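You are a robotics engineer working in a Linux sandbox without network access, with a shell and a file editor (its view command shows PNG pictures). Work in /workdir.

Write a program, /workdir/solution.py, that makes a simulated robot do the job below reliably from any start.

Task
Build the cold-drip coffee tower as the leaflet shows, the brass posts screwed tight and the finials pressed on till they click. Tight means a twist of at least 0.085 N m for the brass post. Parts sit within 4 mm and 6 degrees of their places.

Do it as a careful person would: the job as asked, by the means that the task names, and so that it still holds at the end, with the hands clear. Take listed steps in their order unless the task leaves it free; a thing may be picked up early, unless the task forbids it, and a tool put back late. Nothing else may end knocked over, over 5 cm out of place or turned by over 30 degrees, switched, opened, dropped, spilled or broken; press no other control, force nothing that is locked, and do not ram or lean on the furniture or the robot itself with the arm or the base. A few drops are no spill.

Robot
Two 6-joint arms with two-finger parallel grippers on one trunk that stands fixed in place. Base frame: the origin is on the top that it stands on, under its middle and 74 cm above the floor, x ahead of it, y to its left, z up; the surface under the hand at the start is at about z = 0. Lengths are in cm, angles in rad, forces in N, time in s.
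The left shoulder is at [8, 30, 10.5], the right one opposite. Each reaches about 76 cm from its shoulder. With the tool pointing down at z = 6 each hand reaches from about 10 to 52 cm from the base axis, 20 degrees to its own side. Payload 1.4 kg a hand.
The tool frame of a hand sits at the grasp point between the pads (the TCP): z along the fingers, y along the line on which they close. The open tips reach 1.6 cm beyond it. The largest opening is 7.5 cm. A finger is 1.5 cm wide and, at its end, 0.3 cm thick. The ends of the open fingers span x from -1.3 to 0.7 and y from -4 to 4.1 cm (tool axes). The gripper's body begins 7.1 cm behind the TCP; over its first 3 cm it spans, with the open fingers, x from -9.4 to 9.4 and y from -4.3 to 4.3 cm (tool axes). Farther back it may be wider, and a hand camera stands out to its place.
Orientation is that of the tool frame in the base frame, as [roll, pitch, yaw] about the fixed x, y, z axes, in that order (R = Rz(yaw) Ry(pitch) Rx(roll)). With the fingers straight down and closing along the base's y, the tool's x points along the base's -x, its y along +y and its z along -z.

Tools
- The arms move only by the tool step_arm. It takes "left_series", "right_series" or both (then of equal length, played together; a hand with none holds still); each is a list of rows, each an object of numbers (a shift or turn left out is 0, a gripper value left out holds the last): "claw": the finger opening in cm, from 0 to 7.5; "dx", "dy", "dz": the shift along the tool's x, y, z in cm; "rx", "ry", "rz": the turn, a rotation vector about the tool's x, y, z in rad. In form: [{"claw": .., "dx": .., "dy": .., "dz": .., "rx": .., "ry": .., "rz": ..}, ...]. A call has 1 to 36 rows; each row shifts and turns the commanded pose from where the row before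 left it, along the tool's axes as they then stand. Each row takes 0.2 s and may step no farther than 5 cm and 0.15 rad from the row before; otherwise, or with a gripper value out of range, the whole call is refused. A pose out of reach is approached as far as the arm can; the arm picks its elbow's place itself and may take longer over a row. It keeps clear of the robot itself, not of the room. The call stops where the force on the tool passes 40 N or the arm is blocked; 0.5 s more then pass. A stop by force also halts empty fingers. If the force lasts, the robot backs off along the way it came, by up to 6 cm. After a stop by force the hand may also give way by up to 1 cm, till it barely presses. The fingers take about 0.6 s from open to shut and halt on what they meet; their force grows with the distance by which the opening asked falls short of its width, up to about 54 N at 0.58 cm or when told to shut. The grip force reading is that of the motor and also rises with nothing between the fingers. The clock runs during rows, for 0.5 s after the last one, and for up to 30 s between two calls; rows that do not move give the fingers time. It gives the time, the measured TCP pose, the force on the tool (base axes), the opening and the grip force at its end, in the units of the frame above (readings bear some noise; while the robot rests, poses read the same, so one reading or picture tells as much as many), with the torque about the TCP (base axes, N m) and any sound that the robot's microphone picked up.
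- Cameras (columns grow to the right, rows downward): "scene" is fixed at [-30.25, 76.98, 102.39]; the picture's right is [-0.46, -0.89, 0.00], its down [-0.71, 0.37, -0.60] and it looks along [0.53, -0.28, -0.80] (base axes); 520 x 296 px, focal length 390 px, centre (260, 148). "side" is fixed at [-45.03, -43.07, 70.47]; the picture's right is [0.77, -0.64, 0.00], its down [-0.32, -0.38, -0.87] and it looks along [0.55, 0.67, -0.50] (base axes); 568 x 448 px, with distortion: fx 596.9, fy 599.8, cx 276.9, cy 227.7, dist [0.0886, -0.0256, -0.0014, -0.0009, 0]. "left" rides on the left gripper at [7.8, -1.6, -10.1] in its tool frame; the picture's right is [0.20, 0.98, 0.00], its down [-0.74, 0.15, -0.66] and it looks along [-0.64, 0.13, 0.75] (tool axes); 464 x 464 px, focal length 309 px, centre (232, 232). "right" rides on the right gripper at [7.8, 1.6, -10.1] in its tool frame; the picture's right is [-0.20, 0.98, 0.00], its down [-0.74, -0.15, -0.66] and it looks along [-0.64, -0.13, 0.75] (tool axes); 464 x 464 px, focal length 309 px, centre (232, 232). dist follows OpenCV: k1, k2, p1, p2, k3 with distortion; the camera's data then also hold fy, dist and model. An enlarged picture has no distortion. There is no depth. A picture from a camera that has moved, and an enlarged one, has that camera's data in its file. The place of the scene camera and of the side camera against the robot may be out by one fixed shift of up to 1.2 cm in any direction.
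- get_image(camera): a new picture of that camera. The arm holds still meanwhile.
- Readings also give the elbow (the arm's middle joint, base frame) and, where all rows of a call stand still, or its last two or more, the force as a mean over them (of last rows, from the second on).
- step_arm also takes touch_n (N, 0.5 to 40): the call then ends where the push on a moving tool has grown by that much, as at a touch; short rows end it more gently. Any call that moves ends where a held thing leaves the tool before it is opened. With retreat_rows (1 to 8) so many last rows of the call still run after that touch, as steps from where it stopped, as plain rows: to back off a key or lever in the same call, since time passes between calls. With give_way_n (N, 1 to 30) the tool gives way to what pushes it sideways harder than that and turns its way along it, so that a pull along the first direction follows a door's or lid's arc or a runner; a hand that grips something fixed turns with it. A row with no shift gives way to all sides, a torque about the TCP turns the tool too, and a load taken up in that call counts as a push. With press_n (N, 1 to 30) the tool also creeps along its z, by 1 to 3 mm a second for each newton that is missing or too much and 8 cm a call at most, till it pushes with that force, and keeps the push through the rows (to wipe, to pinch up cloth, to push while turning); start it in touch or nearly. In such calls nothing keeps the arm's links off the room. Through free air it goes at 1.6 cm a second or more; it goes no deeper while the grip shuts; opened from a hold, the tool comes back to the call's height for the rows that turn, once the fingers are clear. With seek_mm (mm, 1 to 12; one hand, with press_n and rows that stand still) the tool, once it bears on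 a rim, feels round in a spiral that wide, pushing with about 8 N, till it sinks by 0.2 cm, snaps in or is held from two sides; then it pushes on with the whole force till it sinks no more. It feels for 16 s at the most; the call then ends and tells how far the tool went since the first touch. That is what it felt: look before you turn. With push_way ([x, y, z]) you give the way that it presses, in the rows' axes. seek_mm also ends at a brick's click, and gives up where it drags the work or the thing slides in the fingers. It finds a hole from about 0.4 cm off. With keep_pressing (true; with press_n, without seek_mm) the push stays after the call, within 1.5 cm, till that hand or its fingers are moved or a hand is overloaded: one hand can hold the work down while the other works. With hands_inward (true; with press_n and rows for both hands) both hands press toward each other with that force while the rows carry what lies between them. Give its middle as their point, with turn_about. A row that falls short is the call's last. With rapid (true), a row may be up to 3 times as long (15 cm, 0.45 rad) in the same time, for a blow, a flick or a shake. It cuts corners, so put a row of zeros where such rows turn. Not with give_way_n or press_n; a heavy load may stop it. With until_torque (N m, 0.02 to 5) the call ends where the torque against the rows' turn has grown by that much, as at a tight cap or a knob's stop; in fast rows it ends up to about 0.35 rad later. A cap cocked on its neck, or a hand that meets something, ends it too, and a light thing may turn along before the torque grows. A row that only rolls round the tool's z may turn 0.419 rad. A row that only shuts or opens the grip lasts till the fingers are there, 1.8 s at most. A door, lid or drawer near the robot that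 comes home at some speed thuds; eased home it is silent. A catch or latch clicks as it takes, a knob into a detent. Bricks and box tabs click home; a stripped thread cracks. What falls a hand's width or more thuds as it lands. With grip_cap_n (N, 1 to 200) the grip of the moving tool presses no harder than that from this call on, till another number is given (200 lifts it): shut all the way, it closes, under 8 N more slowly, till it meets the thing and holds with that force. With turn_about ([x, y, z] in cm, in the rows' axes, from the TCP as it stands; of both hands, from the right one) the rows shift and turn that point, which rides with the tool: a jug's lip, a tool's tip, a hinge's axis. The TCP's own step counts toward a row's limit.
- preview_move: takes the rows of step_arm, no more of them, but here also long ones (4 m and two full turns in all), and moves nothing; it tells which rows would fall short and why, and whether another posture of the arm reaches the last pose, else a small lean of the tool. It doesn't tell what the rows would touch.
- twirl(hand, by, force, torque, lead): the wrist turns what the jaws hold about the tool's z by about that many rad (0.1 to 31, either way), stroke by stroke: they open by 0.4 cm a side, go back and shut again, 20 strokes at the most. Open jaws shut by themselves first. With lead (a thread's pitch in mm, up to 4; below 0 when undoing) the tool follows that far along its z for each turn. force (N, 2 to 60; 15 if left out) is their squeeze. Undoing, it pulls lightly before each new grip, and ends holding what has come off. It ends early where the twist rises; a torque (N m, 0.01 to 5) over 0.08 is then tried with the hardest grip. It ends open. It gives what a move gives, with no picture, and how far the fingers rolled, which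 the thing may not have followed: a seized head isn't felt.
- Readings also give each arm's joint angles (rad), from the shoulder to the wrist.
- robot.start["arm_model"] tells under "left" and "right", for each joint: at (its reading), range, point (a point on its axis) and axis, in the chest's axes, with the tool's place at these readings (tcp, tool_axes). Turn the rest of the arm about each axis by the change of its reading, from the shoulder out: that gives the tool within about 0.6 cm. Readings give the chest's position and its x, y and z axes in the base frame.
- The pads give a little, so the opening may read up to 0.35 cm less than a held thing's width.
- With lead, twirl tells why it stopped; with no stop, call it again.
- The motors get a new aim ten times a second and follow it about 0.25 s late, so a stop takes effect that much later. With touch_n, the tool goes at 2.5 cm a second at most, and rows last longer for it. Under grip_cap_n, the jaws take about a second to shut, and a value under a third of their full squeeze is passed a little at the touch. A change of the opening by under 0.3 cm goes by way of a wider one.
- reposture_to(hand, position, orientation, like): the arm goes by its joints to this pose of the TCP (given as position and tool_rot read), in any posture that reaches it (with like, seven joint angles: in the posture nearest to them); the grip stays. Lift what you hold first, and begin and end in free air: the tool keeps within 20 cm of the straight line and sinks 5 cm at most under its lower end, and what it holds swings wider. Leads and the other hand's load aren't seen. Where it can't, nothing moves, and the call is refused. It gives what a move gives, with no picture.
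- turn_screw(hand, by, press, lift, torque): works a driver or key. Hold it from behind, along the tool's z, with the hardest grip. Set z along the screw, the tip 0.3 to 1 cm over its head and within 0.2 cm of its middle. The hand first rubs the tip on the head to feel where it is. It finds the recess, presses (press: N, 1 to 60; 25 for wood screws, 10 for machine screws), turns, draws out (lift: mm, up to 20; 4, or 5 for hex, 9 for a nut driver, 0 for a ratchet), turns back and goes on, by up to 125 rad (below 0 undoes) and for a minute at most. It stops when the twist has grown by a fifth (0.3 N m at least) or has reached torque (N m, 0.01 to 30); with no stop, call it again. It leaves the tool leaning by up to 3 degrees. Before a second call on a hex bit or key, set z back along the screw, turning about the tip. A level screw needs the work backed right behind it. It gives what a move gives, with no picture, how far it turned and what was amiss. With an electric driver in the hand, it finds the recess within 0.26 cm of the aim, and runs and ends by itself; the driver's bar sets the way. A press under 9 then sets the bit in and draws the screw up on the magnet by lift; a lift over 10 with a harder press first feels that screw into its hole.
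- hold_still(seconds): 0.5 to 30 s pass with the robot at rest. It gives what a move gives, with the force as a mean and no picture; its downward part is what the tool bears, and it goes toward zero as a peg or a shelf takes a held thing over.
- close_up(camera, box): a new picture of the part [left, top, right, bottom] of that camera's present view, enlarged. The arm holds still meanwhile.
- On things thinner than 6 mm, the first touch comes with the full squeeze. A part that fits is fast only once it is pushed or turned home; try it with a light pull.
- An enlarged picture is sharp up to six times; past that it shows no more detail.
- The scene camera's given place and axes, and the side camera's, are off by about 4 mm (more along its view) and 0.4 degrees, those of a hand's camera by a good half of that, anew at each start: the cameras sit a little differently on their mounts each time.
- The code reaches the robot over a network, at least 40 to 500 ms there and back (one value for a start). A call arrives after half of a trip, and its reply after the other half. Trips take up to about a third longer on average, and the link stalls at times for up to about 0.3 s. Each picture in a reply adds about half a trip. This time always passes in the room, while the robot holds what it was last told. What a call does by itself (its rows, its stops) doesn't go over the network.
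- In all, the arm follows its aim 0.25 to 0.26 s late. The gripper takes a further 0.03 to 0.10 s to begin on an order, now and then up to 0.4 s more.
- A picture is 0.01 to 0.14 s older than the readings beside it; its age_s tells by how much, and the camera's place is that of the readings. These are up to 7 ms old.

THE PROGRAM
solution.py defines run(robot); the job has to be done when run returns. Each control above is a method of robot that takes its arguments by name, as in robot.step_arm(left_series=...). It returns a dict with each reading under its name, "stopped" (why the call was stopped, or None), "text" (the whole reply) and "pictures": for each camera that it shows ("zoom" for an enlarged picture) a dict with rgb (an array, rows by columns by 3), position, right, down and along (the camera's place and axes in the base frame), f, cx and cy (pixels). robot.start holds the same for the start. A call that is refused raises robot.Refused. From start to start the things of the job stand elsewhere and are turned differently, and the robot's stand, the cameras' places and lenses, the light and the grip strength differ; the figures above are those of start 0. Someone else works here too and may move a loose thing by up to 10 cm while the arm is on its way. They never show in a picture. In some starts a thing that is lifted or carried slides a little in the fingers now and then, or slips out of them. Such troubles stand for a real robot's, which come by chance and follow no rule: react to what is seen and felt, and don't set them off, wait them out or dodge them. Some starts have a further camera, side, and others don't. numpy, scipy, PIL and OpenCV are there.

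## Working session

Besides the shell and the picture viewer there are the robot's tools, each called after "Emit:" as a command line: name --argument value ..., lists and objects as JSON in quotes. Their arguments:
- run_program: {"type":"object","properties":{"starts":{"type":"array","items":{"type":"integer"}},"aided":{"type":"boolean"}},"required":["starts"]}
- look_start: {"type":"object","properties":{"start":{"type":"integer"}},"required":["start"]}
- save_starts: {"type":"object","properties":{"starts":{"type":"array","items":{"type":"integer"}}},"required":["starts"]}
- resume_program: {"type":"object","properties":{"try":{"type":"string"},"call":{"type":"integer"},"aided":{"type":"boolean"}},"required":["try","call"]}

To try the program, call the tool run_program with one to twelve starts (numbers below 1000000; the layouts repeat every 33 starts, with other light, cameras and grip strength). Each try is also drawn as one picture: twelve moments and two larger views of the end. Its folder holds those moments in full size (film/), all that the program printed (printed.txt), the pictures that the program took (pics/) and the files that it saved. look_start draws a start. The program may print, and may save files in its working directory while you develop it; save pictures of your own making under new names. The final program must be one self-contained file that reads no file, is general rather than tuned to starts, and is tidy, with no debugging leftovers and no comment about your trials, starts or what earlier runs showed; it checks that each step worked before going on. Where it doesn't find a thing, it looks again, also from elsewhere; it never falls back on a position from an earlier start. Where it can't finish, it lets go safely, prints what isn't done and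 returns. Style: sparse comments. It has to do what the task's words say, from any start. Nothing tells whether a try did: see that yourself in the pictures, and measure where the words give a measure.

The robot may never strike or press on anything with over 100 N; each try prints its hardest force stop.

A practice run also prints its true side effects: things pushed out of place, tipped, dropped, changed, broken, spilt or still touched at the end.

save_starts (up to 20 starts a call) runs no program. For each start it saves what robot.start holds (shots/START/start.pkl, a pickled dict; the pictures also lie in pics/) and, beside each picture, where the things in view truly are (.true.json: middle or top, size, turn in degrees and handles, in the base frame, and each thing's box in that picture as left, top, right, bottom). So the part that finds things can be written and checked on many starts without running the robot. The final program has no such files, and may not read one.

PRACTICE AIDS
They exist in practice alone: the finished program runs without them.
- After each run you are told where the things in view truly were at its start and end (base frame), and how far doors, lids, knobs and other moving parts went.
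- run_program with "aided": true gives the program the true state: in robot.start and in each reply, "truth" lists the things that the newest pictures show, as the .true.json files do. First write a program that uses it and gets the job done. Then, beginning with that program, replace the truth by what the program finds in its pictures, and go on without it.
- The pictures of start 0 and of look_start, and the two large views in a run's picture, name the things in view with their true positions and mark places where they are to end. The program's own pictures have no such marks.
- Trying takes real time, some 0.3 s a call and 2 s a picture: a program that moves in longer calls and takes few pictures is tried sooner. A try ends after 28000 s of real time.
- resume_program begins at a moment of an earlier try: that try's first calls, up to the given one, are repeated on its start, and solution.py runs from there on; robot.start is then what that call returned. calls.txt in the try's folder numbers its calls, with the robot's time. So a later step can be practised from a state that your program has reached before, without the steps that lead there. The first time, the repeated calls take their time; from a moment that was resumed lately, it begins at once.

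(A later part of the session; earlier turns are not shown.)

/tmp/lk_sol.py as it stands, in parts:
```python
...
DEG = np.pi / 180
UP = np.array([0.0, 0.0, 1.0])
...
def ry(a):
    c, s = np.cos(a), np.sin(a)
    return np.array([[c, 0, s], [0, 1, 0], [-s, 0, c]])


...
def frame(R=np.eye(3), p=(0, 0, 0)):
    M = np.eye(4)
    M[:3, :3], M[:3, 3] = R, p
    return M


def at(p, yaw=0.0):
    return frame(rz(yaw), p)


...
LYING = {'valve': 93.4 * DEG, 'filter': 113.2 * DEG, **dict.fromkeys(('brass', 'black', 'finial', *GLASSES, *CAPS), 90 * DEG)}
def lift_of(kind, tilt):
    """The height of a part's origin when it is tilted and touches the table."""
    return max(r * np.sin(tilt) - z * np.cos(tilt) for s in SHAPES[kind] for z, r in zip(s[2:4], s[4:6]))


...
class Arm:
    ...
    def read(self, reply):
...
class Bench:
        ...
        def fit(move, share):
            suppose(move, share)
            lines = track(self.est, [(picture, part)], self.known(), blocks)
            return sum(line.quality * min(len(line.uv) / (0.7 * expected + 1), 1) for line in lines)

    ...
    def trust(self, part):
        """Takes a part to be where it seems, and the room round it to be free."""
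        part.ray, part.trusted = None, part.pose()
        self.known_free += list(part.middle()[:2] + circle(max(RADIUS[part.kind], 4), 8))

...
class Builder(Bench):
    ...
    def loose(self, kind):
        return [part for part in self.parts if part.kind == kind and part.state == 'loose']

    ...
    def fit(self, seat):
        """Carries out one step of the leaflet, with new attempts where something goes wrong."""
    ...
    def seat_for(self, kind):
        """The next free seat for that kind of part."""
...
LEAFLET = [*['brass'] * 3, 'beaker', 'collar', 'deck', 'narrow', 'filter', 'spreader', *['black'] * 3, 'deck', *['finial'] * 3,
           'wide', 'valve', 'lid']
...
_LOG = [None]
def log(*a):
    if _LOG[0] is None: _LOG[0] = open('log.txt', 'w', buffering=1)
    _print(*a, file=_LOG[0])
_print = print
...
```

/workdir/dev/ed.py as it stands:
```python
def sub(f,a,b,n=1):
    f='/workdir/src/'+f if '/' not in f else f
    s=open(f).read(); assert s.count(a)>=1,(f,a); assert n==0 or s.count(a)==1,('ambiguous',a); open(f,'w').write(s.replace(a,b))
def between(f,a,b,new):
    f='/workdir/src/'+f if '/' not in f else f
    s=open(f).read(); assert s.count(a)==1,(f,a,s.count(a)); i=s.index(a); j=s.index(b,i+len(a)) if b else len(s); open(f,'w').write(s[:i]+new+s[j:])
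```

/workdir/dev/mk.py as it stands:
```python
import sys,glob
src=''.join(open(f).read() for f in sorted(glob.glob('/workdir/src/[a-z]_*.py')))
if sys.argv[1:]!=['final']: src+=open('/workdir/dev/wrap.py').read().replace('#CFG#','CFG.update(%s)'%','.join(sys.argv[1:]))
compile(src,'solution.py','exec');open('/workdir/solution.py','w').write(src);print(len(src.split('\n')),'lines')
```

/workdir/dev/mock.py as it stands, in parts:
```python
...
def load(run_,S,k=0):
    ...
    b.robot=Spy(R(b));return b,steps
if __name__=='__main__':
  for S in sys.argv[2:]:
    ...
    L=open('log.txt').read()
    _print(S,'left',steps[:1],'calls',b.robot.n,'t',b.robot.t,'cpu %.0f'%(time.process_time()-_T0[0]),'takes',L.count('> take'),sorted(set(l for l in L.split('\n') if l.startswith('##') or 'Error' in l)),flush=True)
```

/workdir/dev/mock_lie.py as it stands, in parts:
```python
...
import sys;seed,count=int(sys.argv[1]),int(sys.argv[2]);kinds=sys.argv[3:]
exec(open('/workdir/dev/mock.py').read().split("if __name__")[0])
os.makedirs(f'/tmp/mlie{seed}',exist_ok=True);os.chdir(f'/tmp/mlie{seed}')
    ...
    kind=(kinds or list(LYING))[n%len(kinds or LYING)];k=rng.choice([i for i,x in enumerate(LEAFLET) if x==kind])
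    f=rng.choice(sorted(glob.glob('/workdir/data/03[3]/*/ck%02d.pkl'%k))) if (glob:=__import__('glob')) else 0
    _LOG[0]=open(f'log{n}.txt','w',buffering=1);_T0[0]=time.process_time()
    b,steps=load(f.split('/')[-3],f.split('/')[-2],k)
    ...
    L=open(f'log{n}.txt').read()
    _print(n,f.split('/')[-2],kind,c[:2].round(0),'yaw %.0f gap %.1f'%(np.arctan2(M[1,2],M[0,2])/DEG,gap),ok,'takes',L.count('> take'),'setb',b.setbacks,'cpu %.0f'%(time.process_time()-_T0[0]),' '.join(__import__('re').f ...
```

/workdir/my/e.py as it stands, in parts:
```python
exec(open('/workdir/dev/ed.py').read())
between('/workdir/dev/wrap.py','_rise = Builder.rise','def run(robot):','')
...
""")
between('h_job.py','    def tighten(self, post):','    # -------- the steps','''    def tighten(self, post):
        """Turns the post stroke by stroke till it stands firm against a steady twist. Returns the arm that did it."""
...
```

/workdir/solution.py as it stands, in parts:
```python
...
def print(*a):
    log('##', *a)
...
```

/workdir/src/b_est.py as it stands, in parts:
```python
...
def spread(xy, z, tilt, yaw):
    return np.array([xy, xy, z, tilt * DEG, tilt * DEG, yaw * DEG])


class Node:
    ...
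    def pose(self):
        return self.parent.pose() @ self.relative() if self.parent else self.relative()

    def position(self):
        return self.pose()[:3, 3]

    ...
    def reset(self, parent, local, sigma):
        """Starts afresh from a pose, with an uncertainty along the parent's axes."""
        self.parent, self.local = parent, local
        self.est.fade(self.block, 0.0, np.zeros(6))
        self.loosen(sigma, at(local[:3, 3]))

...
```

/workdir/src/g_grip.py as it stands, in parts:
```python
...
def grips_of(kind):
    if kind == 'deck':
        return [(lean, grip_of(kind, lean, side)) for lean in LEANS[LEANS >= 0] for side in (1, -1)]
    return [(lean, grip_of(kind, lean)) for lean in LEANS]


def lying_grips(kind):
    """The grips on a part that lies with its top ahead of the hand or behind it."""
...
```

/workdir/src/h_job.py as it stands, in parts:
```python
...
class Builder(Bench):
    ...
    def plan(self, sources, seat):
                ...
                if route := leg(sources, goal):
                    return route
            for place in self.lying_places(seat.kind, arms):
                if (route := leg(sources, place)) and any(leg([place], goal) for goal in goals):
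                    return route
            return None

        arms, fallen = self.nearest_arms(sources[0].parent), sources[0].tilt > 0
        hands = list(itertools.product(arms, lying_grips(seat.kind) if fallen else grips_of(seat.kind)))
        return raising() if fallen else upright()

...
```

```bash
cd /workdir && export OMP_NUM_THREADS=1 && cat > dev/mock_slant.py <<'E'
"""mock_slant.py seed count kinds: leaning parts, kinematic dry run of that step"""
import sys,glob,re;seed,count=int(sys.argv[1]),int(sys.argv[2]);kinds=sys.argv[3:]
exec(open('/workdir/dev/mock.py').read().split("if __name__")[0])
os.makedirs(f'/tmp/msl{seed}',exist_ok=True);os.chdir(f'/tmp/msl{seed}')
for n in range(count):
    rng=np.random.default_rng(seed*1000+n)
    kind=kinds[n%len(kinds)];k=rng.choice([i for i,x in enumerate(LEAFLET) if x==kind])
    f=rng.choice(sorted(glob.glob('/workdir/data/03[3]/*/ck%02d.pkl'%k)))
    _LOG[0]=open(f'log{n}.txt','w',buffering=1);_T0[0]=time.process_time()
    b,steps=load(f.split('/')[-3],f.split('/')[-2],k)
    if not b.loose(kind): continue
    p=b.loose(kind)[0];b.in_rack.pop(p,None);yaw=rng.uniform(0,6.28)
    if kind=='valve': M=b.seat_for(kind).pose()@at((0,0,0),yaw)@frame(ry(43*DEG),(-2.4,0,1.9))
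    elif kind=='deck': M=at(p.position()*[1,1,0]+UP*1.4,yaw)@frame(ry(10*DEG))@at((0,0,0),rng.uniform(0,6))
    else: M=at(p.position()*[1,1,0]+UP*lift_of(kind,55*DEG),yaw)@frame(ry(55*DEG))
    p.reset(None,M,spread(.1,.05,.3,1));p.handled=True;b.trust(p);ok='ok'
    try: b.fit(b.seat_for(kind))
    except Exception as e: log(traceback.format_exc());ok='FAIL '+repr(e)[:60]
    L=open(f'log{n}.txt').read()
    _print(n,f.split('/')[-2],kind,M[:2,3].round(0),'yaw %.0f'%(np.arctan2(M[1,2],M[0,2])/DEG),ok,'takes',L.count('> take'),'setb',b.setbacks,'cpu %.0f'%(time.process_time()-_T0[0]),' '.join(re.findall(r'> (?:take|set_down) St\((. \w+ h-?\d+ lean-?\d+)',L)),sorted(set(l for l in L.split('\n') if l.startswith('##'))),flush=True)
E
(timeout 500 python dev/mock_slant.py 1 10 valve > /tmp/ms1.txt 2>&1 & timeout 500 python dev/mock_slant.py 2 10 deck narrow > /tmp/ms2.txt 2>&1; wait); cut -c1-300 /tmp/ms1.txt /tmp/ms2.txt
```

```text
0 111 valve [38. 19.] yaw -125 ok takes 1 setb 0 cpu 1 l valve h-35 lean45 l valve h-24 lean45 []
1 155 valve [35. 15.] yaw 53 ok takes 1 setb 0 cpu 1 l valve h-37 lean56 l valve h-25 lean56 []
2 115 valve [39.  7.] yaw -171 ok takes 1 setb 0 cpu 2 l valve h-81 lean45 l valve h-36 lean45 []
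3 112 valve [38. 35.] yaw 128 ok takes 1 setb 0 cpu 1 l valve h37 lean45 l valve h12 lean45 []
4 124 valve [34. 27.] yaw -8 FAIL Stuck('no way to carry the valve') takes 0 setb 16 cpu 12  ['## no way to carry the valve; trying again']
5 114 valve [36. 14.] yaw 2 FAIL Stuck('no way to carry the valve') takes 0 setb 16 cpu 12  ['## no way to carry the valve; trying again']
6 115 valve [36.  9.] yaw -84 ok takes 1 setb 0 cpu 1 r valve h7 lean50 r valve h60 lean50 []
7 108 valve [36. 29.] yaw -72 ok takes 2 setb 0 cpu 3 r valve h42 lean50 r valve h49 lean50 l valve h-71 lean45 l valve h1 lean45 []
8 112 valve [35. 38.] yaw -33 FAIL Stuck('no way to carry the valve') takes 0 setb 16 cpu 12  ['## no way to carry the valve; trying again']
9 124 valve [35. 25.] yaw 63 FAIL Stuck('no way to carry the valve') takes 0 setb 16 cpu 12  ['## no way to carry the valve; trying again']
0 116 deck [42. 63.] yaw -124 ok takes 1 setb 0 cpu 5 l deck h18 lean22 l deck h19 lean22 []
1 108 narrow [57.  9.] yaw 73 ok takes 1 setb 0 cpu 2 l narrow h31 lean50 l narrow h-6 lean50 []
2 138 deck [42. 71.] yaw -14 ok takes 1 setb 0 cpu 2 l deck h86 lean34 l deck h-6 lean34 []
3 133 narrow [57.  0.] yaw -43 FAIL Stuck('no way to carry the narrow') takes 0 setb 16 cpu 18  ['## no way to carry the narrow; trying again']
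4 124 deck [44. 63.] yaw 105 ok takes 1 setb 0 cpu 2 l deck h47 lean34 l deck h-12 lean34 []
5 114 narrow [ 27. -16.] yaw 174 ok takes 1 setb 0 cpu 2 l narrow h-144 lean40 l narrow h-21 lean40 []
6 138 deck [42. 54.] yaw -159 ok takes 1 setb 0 cpu 3 l deck h59 lean10 l deck h-7 lean10 []
7 114 narrow [ 27. -16.] yaw 174 ok takes 1 setb 0 cpu 2 l narrow h-144 lean40 l narrow h-21 lean40 []
8 155 deck [42. 52.] yaw -113 ok takes 1 setb 0 cpu 2 l deck h40 lean34 l deck h-19 lean34 []
9 155 narrow [51.  0.] yaw -144 ok takes 1 setb 0 cpu 2 l narrow h-108 lean22 l narrow h-19 lean22 []
```

```bash
cd /workdir && export OMP_NUM_THREADS=1 && python - <<'E'
exec(open('/workdir/dev/ed.py').read())
sub('h_job.py',"""        hands = list(itertools.product(arms, lying_grips(seat.kind) if fallen else grips_of(seat.kind)))
""","""        low = fallen or norm(sources[0].slant) > 0.5 and seat.kind in LYING
        hands = list(itertools.product(arms, ([] if fallen else grips_of(seat.kind)) + (lying_grips(seat.kind) if low else [])))
""")
E
(timeout 500 python dev/mock_slant.py 1 10 valve > /tmp/ms1.txt 2>&1 & timeout 500 python dev/mock_slant.py 2 10 deck narrow > /tmp/ms2.txt 2>&1; wait); cut -c1-300 /tmp/ms1.txt /tmp/ms2.txt
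```

```text
0 111 valve [38. 19.] yaw -125 ok takes 1 setb 0 cpu 2 l valve h-35 lean45 l valve h-24 lean45 []
1 155 valve [35. 15.] yaw 53 ok takes 1 setb 0 cpu 2 l valve h-37 lean56 l valve h-25 lean56 []
2 115 valve [39.  7.] yaw -171 ok takes 1 setb 0 cpu 2 l valve h-81 lean45 l valve h-36 lean45 []
3 112 valve [38. 35.] yaw 128 ok takes 1 setb 0 cpu 2 l valve h37 lean45 l valve h12 lean45 []
4 124 valve [34. 27.] yaw -8 ok takes 1 setb 0 cpu 1 l valve h11 lean93 l valve h-12 lean93 []
5 114 valve [36. 14.] yaw 2 ok takes 1 setb 0 cpu 2 l valve h-70 lean93 l valve h-39 lean93 []
6 115 valve [36.  9.] yaw -84 ok takes 1 setb 0 cpu 2 r valve h7 lean50 r valve h60 lean50 []
7 108 valve [36. 29.] yaw -72 ok takes 1 setb 0 cpu 2 l valve h12 lean93 l valve h-11 lean93 []
8 112 valve [35. 38.] yaw -33 ok takes 1 setb 0 cpu 2 l valve h46 lean93 l valve h12 lean93 []
9 124 valve [35. 25.] yaw 63 ok takes 1 setb 0 cpu 2 l valve h-21 lean93 l valve h-12 lean93 []
0 116 deck [42. 63.] yaw -124 ok takes 1 setb 0 cpu 5 l deck h18 lean22 l deck h19 lean22 []
1 108 narrow [57.  9.] yaw 73 ok takes 1 setb 0 cpu 2 l narrow h31 lean50 l narrow h-6 lean50 []
2 138 deck [42. 71.] yaw -14 ok takes 1 setb 0 cpu 2 l deck h86 lean34 l deck h-6 lean34 []
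3 133 narrow [57.  0.] yaw -43 ok takes 1 setb 0 cpu 2 r narrow h-19 lean90 r narrow h43 lean90 []
4 124 deck [44. 63.] yaw 105 ok takes 1 setb 0 cpu 2 l deck h47 lean34 l deck h-12 lean34 []
5 114 narrow [ 27. -16.] yaw 174 ok takes 1 setb 0 cpu 2 l narrow h-144 lean40 l narrow h-21 lean40 []
6 138 deck [42. 54.] yaw -159 ok takes 1 setb 0 cpu 3 l deck h59 lean10 l deck h-7 lean10 []
7 114 narrow [ 27. -16.] yaw 174 ok takes 1 setb 0 cpu 2 l narrow h-144 lean40 l narrow h-21 lean40 []
8 155 deck [42. 52.] yaw -113 ok takes 1 setb 0 cpu 2 l deck h40 lean34 l deck h-19 lean34 []
9 155 narrow [51.  0.] yaw -144 ok takes 1 setb 0 cpu 2 l narrow h-108 lean22 l narrow h-19 lean22 []
```

```bash
cd /workdir && export OMP_NUM_THREADS=1 && cp -r src src_bak_038 && python dev/mk.py calls=1300 pics=420 cpu=800 drops=2 "kinds=['deck','collar','spreader','lid','narrow','valve']" "real=(0.3,0.67,0.03)" && python -c "
import numpy as np
for S in [*range(330,340),341,342]: print(S, np.random.default_rng(S).choice(['deck','collar','spreader','lid','narrow','valve'],2,replace=False))" && python -m py_compile solution.py && df -h /workdir | tail -1; du -sh runs data; cat dev/keep.sh dev/sum.sh
```

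```text
2733 lines
330 ['valve' 'spreader']
331 ['deck' 'spreader']
332 ['deck' 'spreader']
333 ['valve' 'collar']
334 ['spreader' 'lid']
335 ['collar' 'deck']
336 ['collar' 'valve']
337 ['deck' 'collar']
338 ['spreader' 'narrow']
339 ['deck' 'collar']
341 ['lid' 'narrow']
342 ['lid' 'valve']
/dev/vda        252G   21G   61G  25% /
6.7G	runs
6.5G	data
#!/bin/bash
# keep.sh NNN: copy what matters of a run to data/
for d in /workdir/runs/$1_start*; do s=${d##*start}; mkdir -p /workdir/data/$1/$s; cp -rl $d/{looks,pics,views,log.txt,moves.pkl} $d/ck*.pkl /workdir/data/$1/$s/ 2>/dev/null; done
#!/bin/bash
for d in /workdir/data/$1/*/; do echo "== $(basename $d) $(grep ^END $d/log.txt)"; awk '/^STEP/{st=$2} /^##/{k=st" "substr($0,4,100); sub(/; trying again/,"",k); c[k]++; if(c[k]==1) o[n++]=k} /leant on/{l++} /heard: /{if($0!~/snap/){match($0,/heard: [a-z, ]*/); h=h" ["st" "substr($0,RSTART+7,RLENGTH-7)"]"}} END{for(i=0;i<n&&i<7;i++) print "  ",c[o[i]]"x", o[i]; if(l||h) print "   leant",l+0,h}' $d/log.txt; done
```

Emit:
run_program --starts '[330,331,332,333,334,335,336,337,338,339,341,342]' --aided true

```text
start 330: the program ran to its end; ended at 1204 s after 673 calls; force stops 0; side effects: none; picture: runs/038_start330/film.png
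truly, at the start (base frame, cm): tall glass beaker middle [45.0, 17.7, 3.7], turned -52.0 degrees; beaker collar middle [9.2, 7.0, 0.9], turned -1.0 degrees; narrow coffee glass middle [24.2, -3.6, 3.3], turned 74.0 degrees; stemmed steel filter middle [36.9, -0.5, 1.9], turned -89.0 degrees; steel drip spreader middle [26.6, 19.1, 0.9], turned -132.0 degrees; wide water glass middle [34.6, 8.7, 3.6], turned -28.0 degrees; wooden water lid middle [20.7, 29.1, 0.9], turned 51.0 degrees; brass drip valve middle [13.1, 60.9, 5.8], turned -75.0 degrees; round deck middle [36.1, 60.1, 1.9], turned -111.0 degrees; round deck middle [42.1, 76.0, 1.9], turned -111.0 degrees; black post middle [14.9, 43.3, 6.3], turned -75.0 degrees; black post middle [13.5, 48.6, 6.3], turned -75.0 degrees; black post middle [12.1, 53.9, 6.3], turned -75.0 degrees; brass post middle [20.3, 44.8, 6.7], turned -75.0 degrees; brass finial middle [35.5, 25.3, 1.1], turned -102.0 degrees; brass post middle [18.9, 50.1, 6.7], turned -75.0 degrees
truly, at the end (base frame, cm): tall glass beaker middle [36.5, 37.0, 4.9], turned -40.0 degrees; narrow coffee glass middle [36.4, 36.8, 14.3], turned 147.0 degrees; stemmed steel filter middle [36.4, 36.8, 14.9], turned -29.0 degrees; wide water glass middle [36.6, 36.9, 24.4], turned 13.0 degrees; wooden water lid middle [36.5, 36.9, 28.2], turned 10.0 degrees; brass drip valve middle [36.6, 36.9, 25.8], turned -155.0 degrees; round deck middle [36.4, 36.9, 12.1], turned -90.0 degrees; round deck middle [36.6, 37.0, 21.9], turned 150.0 degrees; black post middle [33.7, 41.7, 18.1], turned -132.0 degrees; black post middle [33.8, 32.2, 18.1], turned -132.0 degrees; brass finial middle [33.7, 41.7, 23.6], turned -138.0 degrees; brass post middle [33.7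, 41.7, 8.3], turned -86.0 degrees; brass finial middle [42.0, 37.0, 23.6], turned -76.0 degrees; brass post middle [33.7, 32.2, 8.3], turned -126.0 degrees; brass finial middle [33.8, 32.2, 23.6], turned -107.0 degrees; yellow napkin middle [28.4, -39.5, 1.4]
steps 19 calls 669 pics 155 cpu 105

start 331: the program ran to its end; ended at 1126 s after 481 calls; force stops 0; side effects: none; picture: runs/038_start331/film.png
truly, at the start (base frame, cm): tall glass beaker middle [50.5, 21.7, 3.7], turned -16.0 degrees; beaker collar middle [22.2, -13.9, 0.9], turned -6.0 degrees; narrow coffee glass middle [56.7, 0.0, 3.3], turned 110.0 degrees; stemmed steel filter middle [21.0, 4.4, 1.9], turned -23.0 degrees; steel drip spreader middle [47.9, -22.6, 0.9], turned 9.0 degrees; wide water glass middle [10.4, 1.0, 3.6], turned -130.0 degrees; wooden water lid middle [42.9, 1.1, 0.9], turned 125.0 degrees; brass drip valve middle [29.4, 50.7, 5.8], turned -91.0 degrees; round deck middle [44.1, 37.7, 1.9], turned -94.0 degrees; round deck middle [45.1, 54.7, 1.9], turned -94.0 degrees; black post middle [26.2, 33.3, 6.3], turned -91.0 degrees; black post middle [26.3, 38.8, 6.3], turned -91.0 degrees; black post middle [26.5, 44.3, 6.3], turned -91.0 degrees; brass post middle [31.8, 33.2, 6.7], turned -91.0 degrees; brass post middle [31.9, 38.7, 6.7], turned -91.0 degrees; brass finial middle [15.0, 19.3, 1.1], turned 8.0 degrees
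truly, at the end (base frame, cm): tall glass beaker middle [36.5, 17.0, 4.9], turned 3.0 degrees; beaker collar middle [36.6, 17.0, 8.8], turned 37.0 degrees; narrow coffee glass middle [36.4, 17.0, 14.3], turned 14.0 degrees; stemmed steel filter middle [36.3, 17.0, 14.9], turned 1.0 degrees; steel drip spreader middle [40.4, 14.9, 15.0], turned 39.0 degrees; wide water glass middle [10.4, 1.0, 3.6], turned -130.0 degrees; wooden water lid middle [42.9, 1.1, 0.9], turned 125.0 degrees; brass drip valve middle [29.4, 50.7, 5.8], turned -91.0 degrees; round deck middle [48.2, 38.1, 1.9], turned -89.0 degrees; round deck middle [36.4, 17.1, 12.1], turned 150.0 degrees; black post middle [26.2, 33.3, 6.3], turned -91.0 degrees; black post middle [26.3, 38.8, 6.3], turned -91.0 degrees; black post middle [26.5, 44.3, 6.3], turned -91.0 degrees; brass post middle [42.0, 17.0, 8.3], turned -114.0 degrees; brass finial middle [12.1, 39.8, 1.1], turned -27.0 degrees; brass post middle [33.7, 12.2, 8.3], turned -135.0 degrees
Stopped: no way to carry the spreader
steps 8 calls 477 pics 120 cpu 303

start 332: the program ran to its end; ended at 1456 s after 693 calls; force stops 0; side effects: none; picture: runs/038_start332/film.png
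truly, at the start (base frame, cm): tall glass beaker middle [37.2, -18.2, 3.7], turned -142.0 degrees; beaker collar middle [15.4, -5.8, 0.9], turned 48.0 degrees; narrow coffee glass middle [49.2, 4.5, 3.3], turned -88.0 degrees; stemmed steel filter middle [29.6, -4.6, 1.9], turned -157.0 degrees; steel drip spreader middle [15.9, -17.6, 0.9], turned -69.0 degrees; wide water glass middle [11.9, 10.7, 3.6], turned 12.0 degrees; wooden water lid middle [49.8, -16.3, 0.9], turned -142.0 degrees; brass drip valve middle [25.5, 49.9, 5.8], turned -91.0 degrees; round deck middle [40.1, 39.5, 1.9], turned -93.0 degrees; round deck middle [41.1, 56.5, 1.9], turned -93.0 degrees; black post middle [22.4, 32.5, 6.3], turned -91.0 degrees; black post middle [22.5, 38.0, 6.3], turned -91.0 degrees; black post middle [22.6, 43.5, 6.3], turned -91.0 degrees; brass post middle [28.0, 32.4, 6.7], turned -91.0 degrees; brass finial middle [21.7, 26.1, 1.1], turned -1.0 degrees; brass post middle [28.1, 37.9, 6.7], turned -91.0 degrees
truly, at the end (base frame, cm): tall glass beaker middle [36.5, 16.9, 4.9], turned -25.0 degrees; narrow coffee glass middle [36.6, 16.9, 14.3], turned -100.0 degrees; stemmed steel filter middle [36.5, 16.9, 14.9], turned -126.0 degrees; wide water glass middle [36.5, 16.9, 24.4], turned 36.0 degrees; wooden water lid middle [36.6, 16.9, 28.2], turned -130.0 degrees; brass drip valve middle [36.5, 16.9, 25.8], turned -157.0 degrees; round deck middle [36.6, 17.0, 21.9], turned -150.0 degrees; round deck middle [36.5, 17.0, 12.1], turned 150.0 degrees; black post middle [33.8, 12.2, 18.1], turned -152.0 degrees; black post middle [33.8, 21.7, 18.1], turned -149.0 degrees; brass finial middle [42.1, 17.0, 23.6], turned 59.0 degrees; brass post middle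 [33.7, 12.2, 8.3], turned -138.0 degrees; brass finial middle [33.8, 21.7, 23.6], turned -42.0 degrees; brass post middle [33.8, 21.8, 8.3], turned -139.0 degrees; brass finial middle [33.8, 12.2, 23.6], turned 160.0 degrees
steps 19 calls 689 pics 170 cpu 119

start 333: the program ran to its end; ended at 1754 s after 846 calls; force stops 0; side effects: none; picture: runs/038_start333/film.png
truly, at the start (base frame, cm): tall glass beaker middle [53.6, -12.3, 3.7], turned -70.0 degrees; beaker collar middle [19.0, -22.8, 0.9], turned 169.0 degrees; narrow coffee glass middle [9.6, -48.2, 3.3], turned 134.0 degrees; stemmed steel filter middle [54.4, -37.8, 1.9], turned 161.0 degrees; steel drip spreader middle [28.4, -35.0, 0.9], turned 175.0 degrees; wide water glass middle [52.1, -23.0, 3.6], turned 141.0 degrees; wooden water lid middle [22.9, -47.7, 0.9], turned 89.0 degrees; brass drip valve middle [26.9, 20.3, 5.8], turned -97.0 degrees; round deck middle [43.4, 7.2, 1.9], turned -92.0 degrees; round deck middle [44.0, 24.2, 1.9], turned -92.0 degrees; black post middle [22.1, 3.3, 6.3], turned -97.0 degrees; black post middle [22.7, 8.7, 6.3], turned -97.0 degrees; black post middle [23.3, 14.2, 6.3], turned -97.0 degrees; brass post middle [27.6, 2.6, 6.7], turned -97.0 degrees; brass post middle [28.3, 8.1, 6.7], turned -97.0 degrees; brass finial middle [11.1, -2.5, 1.1], turned -143.0 degrees
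truly, at the end (base frame, cm): tall glass beaker middle [36.6, -13.0, 4.9], turned -100.0 degrees; narrow coffee glass middle [36.6, -13.0, 14.3], turned -100.0 degrees; stemmed steel filter middle [36.6, -12.9, 14.9], turned -162.0 degrees; steel drip spreader middle [36.6, -13.0, 17.8], turned -148.0 degrees; wide water glass middle [36.6, -13.1, 24.4], turned 172.0 degrees; wooden water lid middle [22.9, -47.7, 0.9], turned 89.0 degrees; brass drip valve middle [32.6, -15.1, 26.3], turned 59.0 degrees; round deck middle [36.4, -13.0, 12.1], turned -90.0 degrees; round deck middle [36.6, -13.1, 21.9], turned -90.0 degrees; black post middle [42.1, -13.0, 18.1], turned -138.0 degrees; black post middle [33.8, -8.3, 18.1], turned -138.0 degrees; black post middle [33.8, -17.8, 18.1], turned -144.0 degrees; brass post middle [42.0, -13.0, 8.3], turned -149.0 degrees; brass finial middle [33.8, -8.3, 23.6], turned 31.0 degrees; brass post middle [33.8, -17.8, 8.3], turned -138.0 degrees; brass finial middle [42.1, -13.0, 23.6], turned 151.0 degrees
Stopped: the valve is not found
steps 17 calls 842 pics 287 cpu 365

start 334: the program ran to its end; ended at 1200 s after 696 calls; force stops 0; side effects: none; picture: runs/038_start334/film.png
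truly, at the start (base frame, cm): tall glass beaker middle [7.8, -11.4, 3.7], turned 8.0 degrees; beaker collar middle [13.1, 1.7, 0.9], turned 120.0 degrees; narrow coffee glass middle [51.4, -9.1, 3.3], turned 139.0 degrees; stemmed steel filter middle [37.1, -15.7, 1.9], turned 81.0 degrees; steel drip spreader middle [19.1, -41.8, 0.9], turned 136.0 degrees; wide water glass middle [47.7, -31.7, 3.6], turned -148.0 degrees; wooden water lid middle [45.0, -22.1, 0.9], turned 173.0 degrees; brass drip valve middle [21.8, 27.7, 5.8], turned -97.0 degrees; round deck middle [38.7, 17.6, 1.9], turned -107.0 degrees; round deck middle [43.6, 33.9, 1.9], turned -107.0 degrees; black post middle [17.0, 10.6, 6.3], turned -97.0 degrees; black post middle [17.7, 16.0, 6.3], turned -97.0 degrees; black post middle [18.3, 21.5, 6.3], turned -97.0 degrees; brass post middle [22.6, 9.9, 6.7], turned -97.0 degrees; brass finial middle [18.1, 35.6, 1.1], turned 161.0 degrees; brass post middle [23.2, 15.4, 6.7], turned -97.0 degrees
truly, at the end (base frame, cm): tall glass beaker middle [36.4, -2.9, 4.9], turned -71.0 degrees; narrow coffee glass middle [36.3, -3.1, 14.3], turned 157.0 degrees; stemmed steel filter middle [36.3, -2.9, 14.9], turned 33.0 degrees; steel drip spreader middle [36.3, -3.0, 17.8], turned -113.0 degrees; wide water glass middle [36.5, -3.0, 24.4], turned -88.0 degrees; wooden water lid middle [36.4, -3.0, 28.2], turned -174.0 degrees; brass drip valve middle [36.5, -3.0, 25.8], turned -96.0 degrees; round deck middle [36.4, -3.0, 12.1], turned -90.0 degrees; round deck middle [36.6, -2.9, 21.9], turned 151.0 degrees; black post middle [42.0, -2.9, 18.1], turned -138.0 degrees; black post middle [33.8, 1.8, 18.1], turned -144.0 degrees; black post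 middle [33.8, -7.7, 18.1], turned -174.0 degrees; brass post middle [42.0, -3.0, 8.3], turned -60.0 degrees; brass finial middle [33.8, -7.7, 23.6], turned -1.0 degrees; brass post middle [33.7, 1.8, 8.3], turned 149.0 degrees; brass finial middle [33.8, 1.8, 23.6], turned -56.0 degrees
steps 19 calls 692 pics 158 cpu 105

start 335: the program ran to its end; ended at 1240 s after 700 calls; force stops 0; side effects: none; picture: runs/038_start335/film.png
truly, at the start (base frame, cm): tall glass beaker middle [52.4, -19.1, 3.7], turned -32.0 degrees; beaker collar middle [22.6, -50.3, 0.9], turned -51.0 degrees; narrow coffee glass middle [50.3, -10.0, 3.3], turned 0.0 degrees; stemmed steel filter middle [46.9, -37.0, 1.9], turned 52.0 degrees; steel drip spreader middle [50.3, -47.7, 0.9], turned -117.0 degrees; wide water glass middle [35.8, -41.5, 3.6], turned 33.0 degrees; wooden water lid middle [15.6, -39.7, 0.9], turned -26.0 degrees; round deck middle [44.0, 5.8, 1.9], turned -88.0 degrees; round deck middle [43.4, 22.8, 1.9], turned -88.0 degrees; black post middle [26.6, 2.7, 6.3], turned -88.0 degrees; black post middle [26.4, 8.2, 6.3], turned -88.0 degrees; black post middle [26.2, 13.7, 6.3], turned -88.0 degrees; brass finial middle [13.3, 4.1, 1.1], turned -114.0 degrees; brass post middle [32.0, 8.4, 6.7], turned -88.0 degrees; brass finial middle [24.8, -37.3, 1.1], turned -145.0 degrees; brass post middle [31.8, 13.9, 6.7], turned -88.0 degrees
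truly, at the end (base frame, cm): tall glass beaker middle [36.6, -12.9, 4.9], turned -44.0 degrees; narrow coffee glass middle [36.4, -13.0, 14.3], turned 55.0 degrees; wide water glass middle [36.5, -12.9, 24.4], turned 63.0 degrees; wooden water lid middle [36.5, -13.0, 28.2], turned 106.0 degrees; brass drip valve middle [36.6, -12.9, 25.8], turned -114.0 degrees; round deck middle [36.6, -12.9, 21.9], turned -150.0 degrees; round deck middle [36.4, -13.0, 12.1], turned -90.0 degrees; black post middle [42.0, -12.9, 18.1], turned -120.0 degrees; black post middle [33.8, -8.2, 18.1], turned -120.0 degrees; black post middle [33.7, -17.7, 18.1], turned -126.0 degrees; brass post middle [42.0, -13.0, 8.3], turned -138.0 degrees; brass finial middle [33.8, -8.2, 23.6], turned -139.0 degrees; brass post middle [33.7, -17.7, 8.3], turned -108.0 degrees; brass finial middle [42.0, -12.9, 23.6], turned -110.0 degrees; brass post middle [33.7, -8.2, 8.3], turned -127.0 degrees; brass finial middle [33.7, -17.7, 23.6], turned 99.0 degrees
steps 19 calls 696 pics 162 cpu 125

start 336: the program ran to its end; ended at 1621 s after 522 calls; force stops 0; side effects: none; picture: runs/038_start336/film.png
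truly, at the start (base frame, cm): tall glass beaker middle [33.3, 17.9, 3.7], turned -138.0 degrees; beaker collar middle [14.3, 50.8, 0.9], turned 3.0 degrees; narrow coffee glass middle [54.5, 38.1, 3.3], turned 77.0 degrees; stemmed steel filter middle [15.5, 37.8, 1.9], turned -165.0 degrees; steel drip spreader middle [50.3, 27.4, 0.9], turned 29.0 degrees; wide water glass middle [18.9, 6.7, 3.6], turned -24.0 degrees; wooden water lid middle [30.5, 6.5, 0.9], turned 154.0 degrees; brass drip valve middle [26.2, 71.5, 5.8], turned -89.0 degrees; round deck middle [42.3, 54.5, 1.9], turned -89.0 degrees; round deck middle [41.9, 71.5, 1.9], turned -89.0 degrees; black post middle [23.7, 54.0, 6.3], turned -89.0 degrees; black post middle [23.6, 59.5, 6.3], turned -89.0 degrees; black post middle [23.5, 65.0, 6.3], turned -89.0 degrees; brass post middle [29.3, 54.1, 6.7], turned -89.0 degrees; brass finial middle [13.0, 43.7, 1.1], turned -156.0 degrees; brass post middle [29.2, 59.6, 6.7], turned -89.0 degrees
truly, at the end (base frame, cm): tall glass beaker middle [36.3, 36.9, 4.9], turned -115.0 degrees; beaker collar middle [25.8, 39.6, 2.0], turned 180.0 degrees; narrow coffee glass middle [54.5, 38.1, 3.3], turned 77.0 degrees; stemmed steel filter middle [15.5, 37.8, 1.9], turned -165.0 degrees; steel drip spreader middle [50.3, 27.4, 0.9], turned 29.0 degrees; wide water glass middle [18.9, 6.7, 3.6], turned -24.0 degrees; wooden water lid middle [30.5, 6.5, 0.9], turned 154.0 degrees; brass drip valve middle [26.2, 71.5, 5.8], turned -89.0 degrees; round deck middle [21.2, -12.1, 0.5], turned -162.0 degrees; round deck middle [41.9, 71.5, 1.9], turned -89.0 degrees; black post middle [23.7, 54.0, 6.3], turned -89.0 degrees; black post middle [23.6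, 59.5, 6.3], turned -89.0 degrees; black post middle [23.5, 65.0, 6.3], turned -89.0 degrees; brass post middle [41.9, 36.9, 8.3], turned -99.0 degrees; brass post middle [33.7, 41.7, 8.3], turned -138.0 degrees; brass finial middle [6.6, 52.3, 1.1], turned 44.0 degrees
Stopped: no way to carry the collar
steps 4 calls 518 pics 194 cpu 630

start 337: the program ran to its end; ended at 964 s after 290 calls; force stops 0; side effects: none; picture: runs/038_start337/film.png
truly, at the start (base frame, cm): tall glass beaker middle [39.4, 14.0, 3.7], turned 77.0 degrees; beaker collar middle [46.9, 22.5, 0.9], turned -89.0 degrees; narrow coffee glass middle [28.4, 12.2, 3.3], turned 41.0 degrees; stemmed steel filter middle [18.2, 13.2, 1.9], turned 82.0 degrees; steel drip spreader middle [56.7, 18.9, 0.9], turned -63.0 degrees; wide water glass middle [20.0, 27.2, 3.6], turned 38.0 degrees; wooden water lid middle [32.7, -3.4, 0.9], turned 166.0 degrees; brass drip valve middle [28.7, 74.4, 5.8], turned -90.0 degrees; round deck middle [44.5, 55.5, 1.9], turned -89.0 degrees; round deck middle [44.2, 72.5, 1.9], turned -89.0 degrees; black post middle [26.0, 56.9, 6.3], turned -90.0 degrees; black post middle [26.0, 62.4, 6.3], turned -90.0 degrees; black post middle [26.0, 67.9, 6.3], turned -90.0 degrees; brass post middle [31.6, 56.9, 6.7], turned -90.0 degrees; brass finial middle [11.0, 40.1, 1.1], turned -26.0 degrees; brass post middle [31.6, 62.4, 6.7], turned -90.0 degrees
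truly, at the end (base frame, cm): tall glass beaker middle [36.5, 36.9, 4.9], turned 100.0 degrees; beaker collar middle [33.6, 32.1, 3.3], turned -73.0 degrees; narrow coffee glass middle [28.4, 12.2, 3.3], turned 41.0 degrees; stemmed steel filter middle [18.2, 13.2, 1.9], turned 82.0 degrees; steel drip spreader middle [56.7, 18.9, 0.9], turned -63.0 degrees; wide water glass middle [6.4, 59.7, 3.6], turned 134.0 degrees; wooden water lid middle [32.7, -3.4, 0.9], turned 166.0 degrees; brass drip valve middle [28.7, 74.4, 5.8], turned -90.0 degrees; round deck middle [44.5, 55.5, 1.9], turned -89.0 degrees; round deck middle [44.2, 72.5, 1.9], turned -89.0 degrees; black post middle [26.0, 56.9, 6.3], turned -90.0 degrees; black post middle [26.0, 62.4, 6.3], turned -90.0 degrees; black post middle [26.0, 67.9, 6.3], turned -90.0 degrees; brass post middle [41.9, 37.0, 8.3], turned -102.0 degrees; brass finial middle [11.0, 40.1, 1.1], turned -26.0 degrees; brass post middle [33.7, 41.7, 8.3], turned -138.0 degrees
Stopped: no way to carry the collar
steps 4 calls 286 pics 69 cpu 282

start 338: the program ran to its end; ended at 1161 s after 538 calls; force stops 0; side effects: none; picture: runs/038_start338/film.png
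truly, at the start (base frame, cm): tall glass beaker middle [52.0, 24.1, 3.7], turned -104.0 degrees; beaker collar middle [22.9, 28.1, 0.9], turned 100.0 degrees; narrow coffee glass middle [38.1, -15.0, 3.3], turned -60.0 degrees; stemmed steel filter middle [12.5, 21.8, 1.9], turned 176.0 degrees; steel drip spreader middle [18.7, -12.6, 0.9], turned -151.0 degrees; wide water glass middle [11.7, 8.4, 3.6], turned 168.0 degrees; wooden water lid middle [49.5, 3.8, 0.9], turned 120.0 degrees; brass drip valve middle [26.2, 63.1, 5.8], turned -93.0 degrees; round deck middle [40.8, 46.4, 1.9], turned -97.0 degrees; round deck middle [42.8, 63.3, 1.9], turned -97.0 degrees; black post middle [22.6, 45.8, 6.3], turned -93.0 degrees; black post middle [22.8, 51.3, 6.3], turned -93.0 degrees; black post middle [23.1, 56.8, 6.3], turned -93.0 degrees; brass post middle [28.2, 45.5, 6.7], turned -93.0 degrees; brass finial middle [10.7, 45.0, 1.1], turned 49.0 degrees; brass post middle [28.4, 51.0, 6.7], turned -93.0 degrees
truly, at the end (base frame, cm): tall glass beaker middle [36.4, 26.9, 4.9], turned -99.0 degrees; beaker collar middle [36.4, 27.0, 8.8], turned 82.0 degrees; narrow coffee glass middle [36.6, 27.0, 14.3], turned -12.0 degrees; stemmed steel filter middle [36.6, 27.0, 14.9], turned -167.0 degrees; steel drip spreader middle [32.3, 14.1, 0.9], turned -113.0 degrees; wide water glass middle [11.7, 8.4, 3.6], turned 168.0 degrees; wooden water lid middle [49.5, 3.8, 0.9], turned 120.0 degrees; brass drip valve middle [26.2, 63.1, 5.8], turned -93.0 degrees; round deck middle [36.5, 27.0, 12.1], turned -90.0 degrees; round deck middle [42.8, 63.3, 1.9], turned -97.0 degrees; black post middle [22.6, 45.8, 6.3], turned -93.0 degrees; black post middle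 [22.8, 51.3, 6.3], turned -93.0 degrees; black post middle [23.1, 56.8, 6.3], turned -93.0 degrees; brass post middle [41.9, 27.0, 8.3], turned -118.0 degrees; brass finial middle [10.7, 45.0, 1.1], turned 49.0 degrees; brass post middle [33.7, 22.2, 8.3], turned -174.0 degrees
Stopped: the spreader is not where it was
steps 8 calls 534 pics 142 cpu 187

start 339: the program ran to its end; ended at 1403 s after 766 calls; force stops 0; side effects: none; picture: runs/038_start339/film.png
truly, at the start (base frame, cm): tall glass beaker middle [21.8, 10.2, 3.7], turned 11.0 degrees; beaker collar middle [20.3, 31.2, 0.9], turned -24.0 degrees; narrow coffee glass middle [57.0, 9.5, 3.3], turned -36.0 degrees; stemmed steel filter middle [19.8, -10.7, 1.9], turned -83.0 degrees; steel drip spreader middle [10.7, -0.8, 0.9], turned -83.0 degrees; wide water glass middle [47.8, 12.5, 3.6], turned 108.0 degrees; wooden water lid middle [34.2, -12.9, 0.9], turned -31.0 degrees; round deck middle [44.1, 45.4, 1.9], turned -90.0 degrees; round deck middle [44.1, 62.4, 1.9], turned -90.0 degrees; black post middle [20.4, 47.0, 6.3], turned -107.0 degrees; black post middle [22.0, 52.3, 6.3], turned -107.0 degrees; black post middle [23.6, 57.5, 6.3], turned -107.0 degrees; brass post middle [25.8, 45.4, 6.7], turned -107.0 degrees; brass finial middle [47.9, 34.6, 1.1], turned 125.0 degrees; brass post middle [27.4, 50.7, 6.7], turned -107.0 degrees; brass finial middle [22.6, -3.8, 1.1], turned 84.0 degrees
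truly, at the end (base frame, cm): tall glass beaker middle [36.3, 27.0, 4.9], turned 65.0 degrees; narrow coffee glass middle [36.3, 27.0, 14.3], turned -18.0 degrees; stemmed steel filter middle [36.4, 27.0, 14.9], turned 0.0 degrees; wide water glass middle [36.5, 26.9, 24.4], turned 98.0 degrees; wooden water lid middle [36.4, 26.9, 28.2], turned 22.0 degrees; brass drip valve middle [36.5, 26.8, 25.8], turned -176.0 degrees; round deck middle [36.3, 27.0, 12.1], turned -90.0 degrees; round deck middle [36.6, 26.9, 21.9], turned 150.0 degrees; black post middle [42.0, 27.0, 18.1], turned -162.0 degrees; black post middle [33.8, 22.2, 18.1], turned -180.0 degrees; black post middle [33.7, 31.7, 18.1], turned -168.0 degrees; brass post middle [41.9, 27.0, 8.3], turned -168.0 degrees; brass finial middle [33.7, 31.7, 23.6], turned -175.0 degrees; brass post middle [33.7, 22.2, 8.3], turned -179.0 degrees; brass finial middle [33.8, 22.2, 23.6], turned 107.0 degrees; brass post middle [33.6, 31.7, 8.3], turned -174.0 degrees
steps 19 calls 762 pics 216 cpu 250

start 341: the program ran to its end; ended at 1189 s after 551 calls; force stops 0; side effects: none; picture: runs/038_start341/film.png
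truly, at the start (base frame, cm): tall glass beaker middle [51.8, -18.8, 3.7], turned -167.0 degrees; beaker collar middle [19.3, -30.4, 0.9], turned -146.0 degrees; narrow coffee glass middle [59.3, -32.7, 3.3], turned 110.0 degrees; stemmed steel filter middle [47.7, -34.7, 1.9], turned 3.0 degrees; steel drip spreader middle [18.7, -52.3, 0.9], turned 94.0 degrees; wide water glass middle [15.5, -9.6, 3.6], turned 142.0 degrees; wooden water lid middle [39.5, -32.3, 0.9], turned 153.0 degrees; brass drip valve middle [29.5, 19.0, 5.8], turned -97.0 degrees; round deck middle [43.7, 6.0, 1.9], turned -90.0 degrees; round deck middle [43.7, 23.0, 1.9], turned -90.0 degrees; black post middle [24.4, 2.0, 6.3], turned -97.0 degrees; black post middle [25.1, 7.4, 6.3], turned -97.0 degrees; black post middle [25.8, 12.9, 6.3], turned -97.0 degrees; brass post middle [30.0, 1.3, 6.7], turned -97.0 degrees; brass finial middle [26.7, -39.9, 1.1], turned 39.0 degrees; brass post middle [30.7, 6.7, 6.7], turned -97.0 degrees
truly, at the end (base frame, cm): tall glass beaker middle [36.6, -13.0, 4.9], turned -180.0 degrees; beaker collar middle [36.6, -13.0, 8.8], turned -110.0 degrees; narrow coffee glass middle [45.0, -34.1, 2.3], turned -36.0 degrees; stemmed steel filter middle [48.2, -35.5, 1.9], turned 3.0 degrees; steel drip spreader middle [18.7, -52.3, 0.9], turned 94.0 degrees; wide water glass middle [15.5, -9.6, 3.6], turned 142.0 degrees; wooden water lid middle [30.9, -50.4, 0.9], turned 116.0 degrees; brass drip valve middle [29.5, 19.0, 5.8], turned -97.0 degrees; round deck middle [36.4, -13.0, 12.1], turned -90.0 degrees; round deck middle [43.7, 23.0, 1.9], turned -90.0 degrees; black post middle [24.4, 2.0, 6.3], turned -97.0 degrees; black post middle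 [25.1, 7.4, 6.3], turned -97.0 degrees; black post middle [25.8, 12.9, 6.3], turned -97.0 degrees; brass post middle [42.0, -13.0, 8.3], turned -131.0 degrees; brass finial middle [26.7, -39.9, 1.1], turned 39.0 degrees; brass post middle [33.7, -8.2, 8.3], turned -118.0 degrees
Stopped: the narrow is not found
steps 6 calls 547 pics 210 cpu 338

start 342: the program ran to its end; ended at 1164 s after 652 calls; force stops 0; side effects: none; picture: runs/038_start342/film.png
truly, at the start (base frame, cm): tall glass beaker middle [38.7, -11.2, 3.7], turned -19.0 degrees; beaker collar middle [19.4, 19.0, 0.9], turned 116.0 degrees; narrow coffee glass middle [58.3, -3.3, 3.3], turned 40.0 degrees; stemmed steel filter middle [13.7, 10.1, 1.9], turned -44.0 degrees; steel drip spreader middle [27.1, -8.2, 0.9], turned 171.0 degrees; wide water glass middle [52.4, 8.4, 3.6], turned -33.0 degrees; wooden water lid middle [18.6, -20.6, 0.9], turned 41.0 degrees; brass drip valve middle [28.9, 50.1, 5.8], turned -93.0 degrees; round deck middle [43.1, 34.6, 1.9], turned -89.0 degrees; round deck middle [42.8, 51.6, 1.9], turned -89.0 degrees; black post middle [25.3, 32.7, 6.3], turned -93.0 degrees; black post middle [25.6, 38.2, 6.3], turned -93.0 degrees; black post middle [25.8, 43.7, 6.3], turned -93.0 degrees; brass post middle [30.9, 32.5, 6.7], turned -93.0 degrees; brass finial middle [11.1, 49.3, 1.1], turned -43.0 degrees; brass post middle [31.2, 38.0, 6.7], turned -93.0 degrees
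truly, at the end (base frame, cm): tall glass beaker middle [36.5, 17.0, 4.9], turned 70.0 degrees; narrow coffee glass middle [36.6, 17.0, 14.3], turned 50.0 degrees; stemmed steel filter middle [36.5, 17.0, 14.9], turned -38.0 degrees; wide water glass middle [36.6, 17.1, 24.4], turned -16.0 degrees; wooden water lid middle [36.6, 17.1, 28.2], turned 61.0 degrees; brass drip valve middle [36.7, 17.1, 25.8], turned -142.0 degrees; round deck middle [36.4, 17.0, 12.1], turned -90.0 degrees; round deck middle [36.6, 17.0, 21.9], turned -89.0 degrees; black post middle [42.1, 17.0, 18.1], turned -138.0 degrees; black post middle [33.8, 12.2, 18.1], turned -144.0 degrees; black post middle [33.9, 21.8, 18.1], turned -156.0 degrees; brass finial middle [42.1, 17.0, 23.6], turned -141.0 degrees; brass post middle [33.7, 12.2, 8.3], turned -138.0 degrees; brass finial middle [33.8, 12.2, 23.6], turned -157.0 degrees; brass post middle [33.8, 21.8, 8.3], turned -138.0 degrees; brass finial middle [33.9, 21.8, 23.6], turned 45.0 degrees
steps 19 calls 648 pics 155 cpu 92
```

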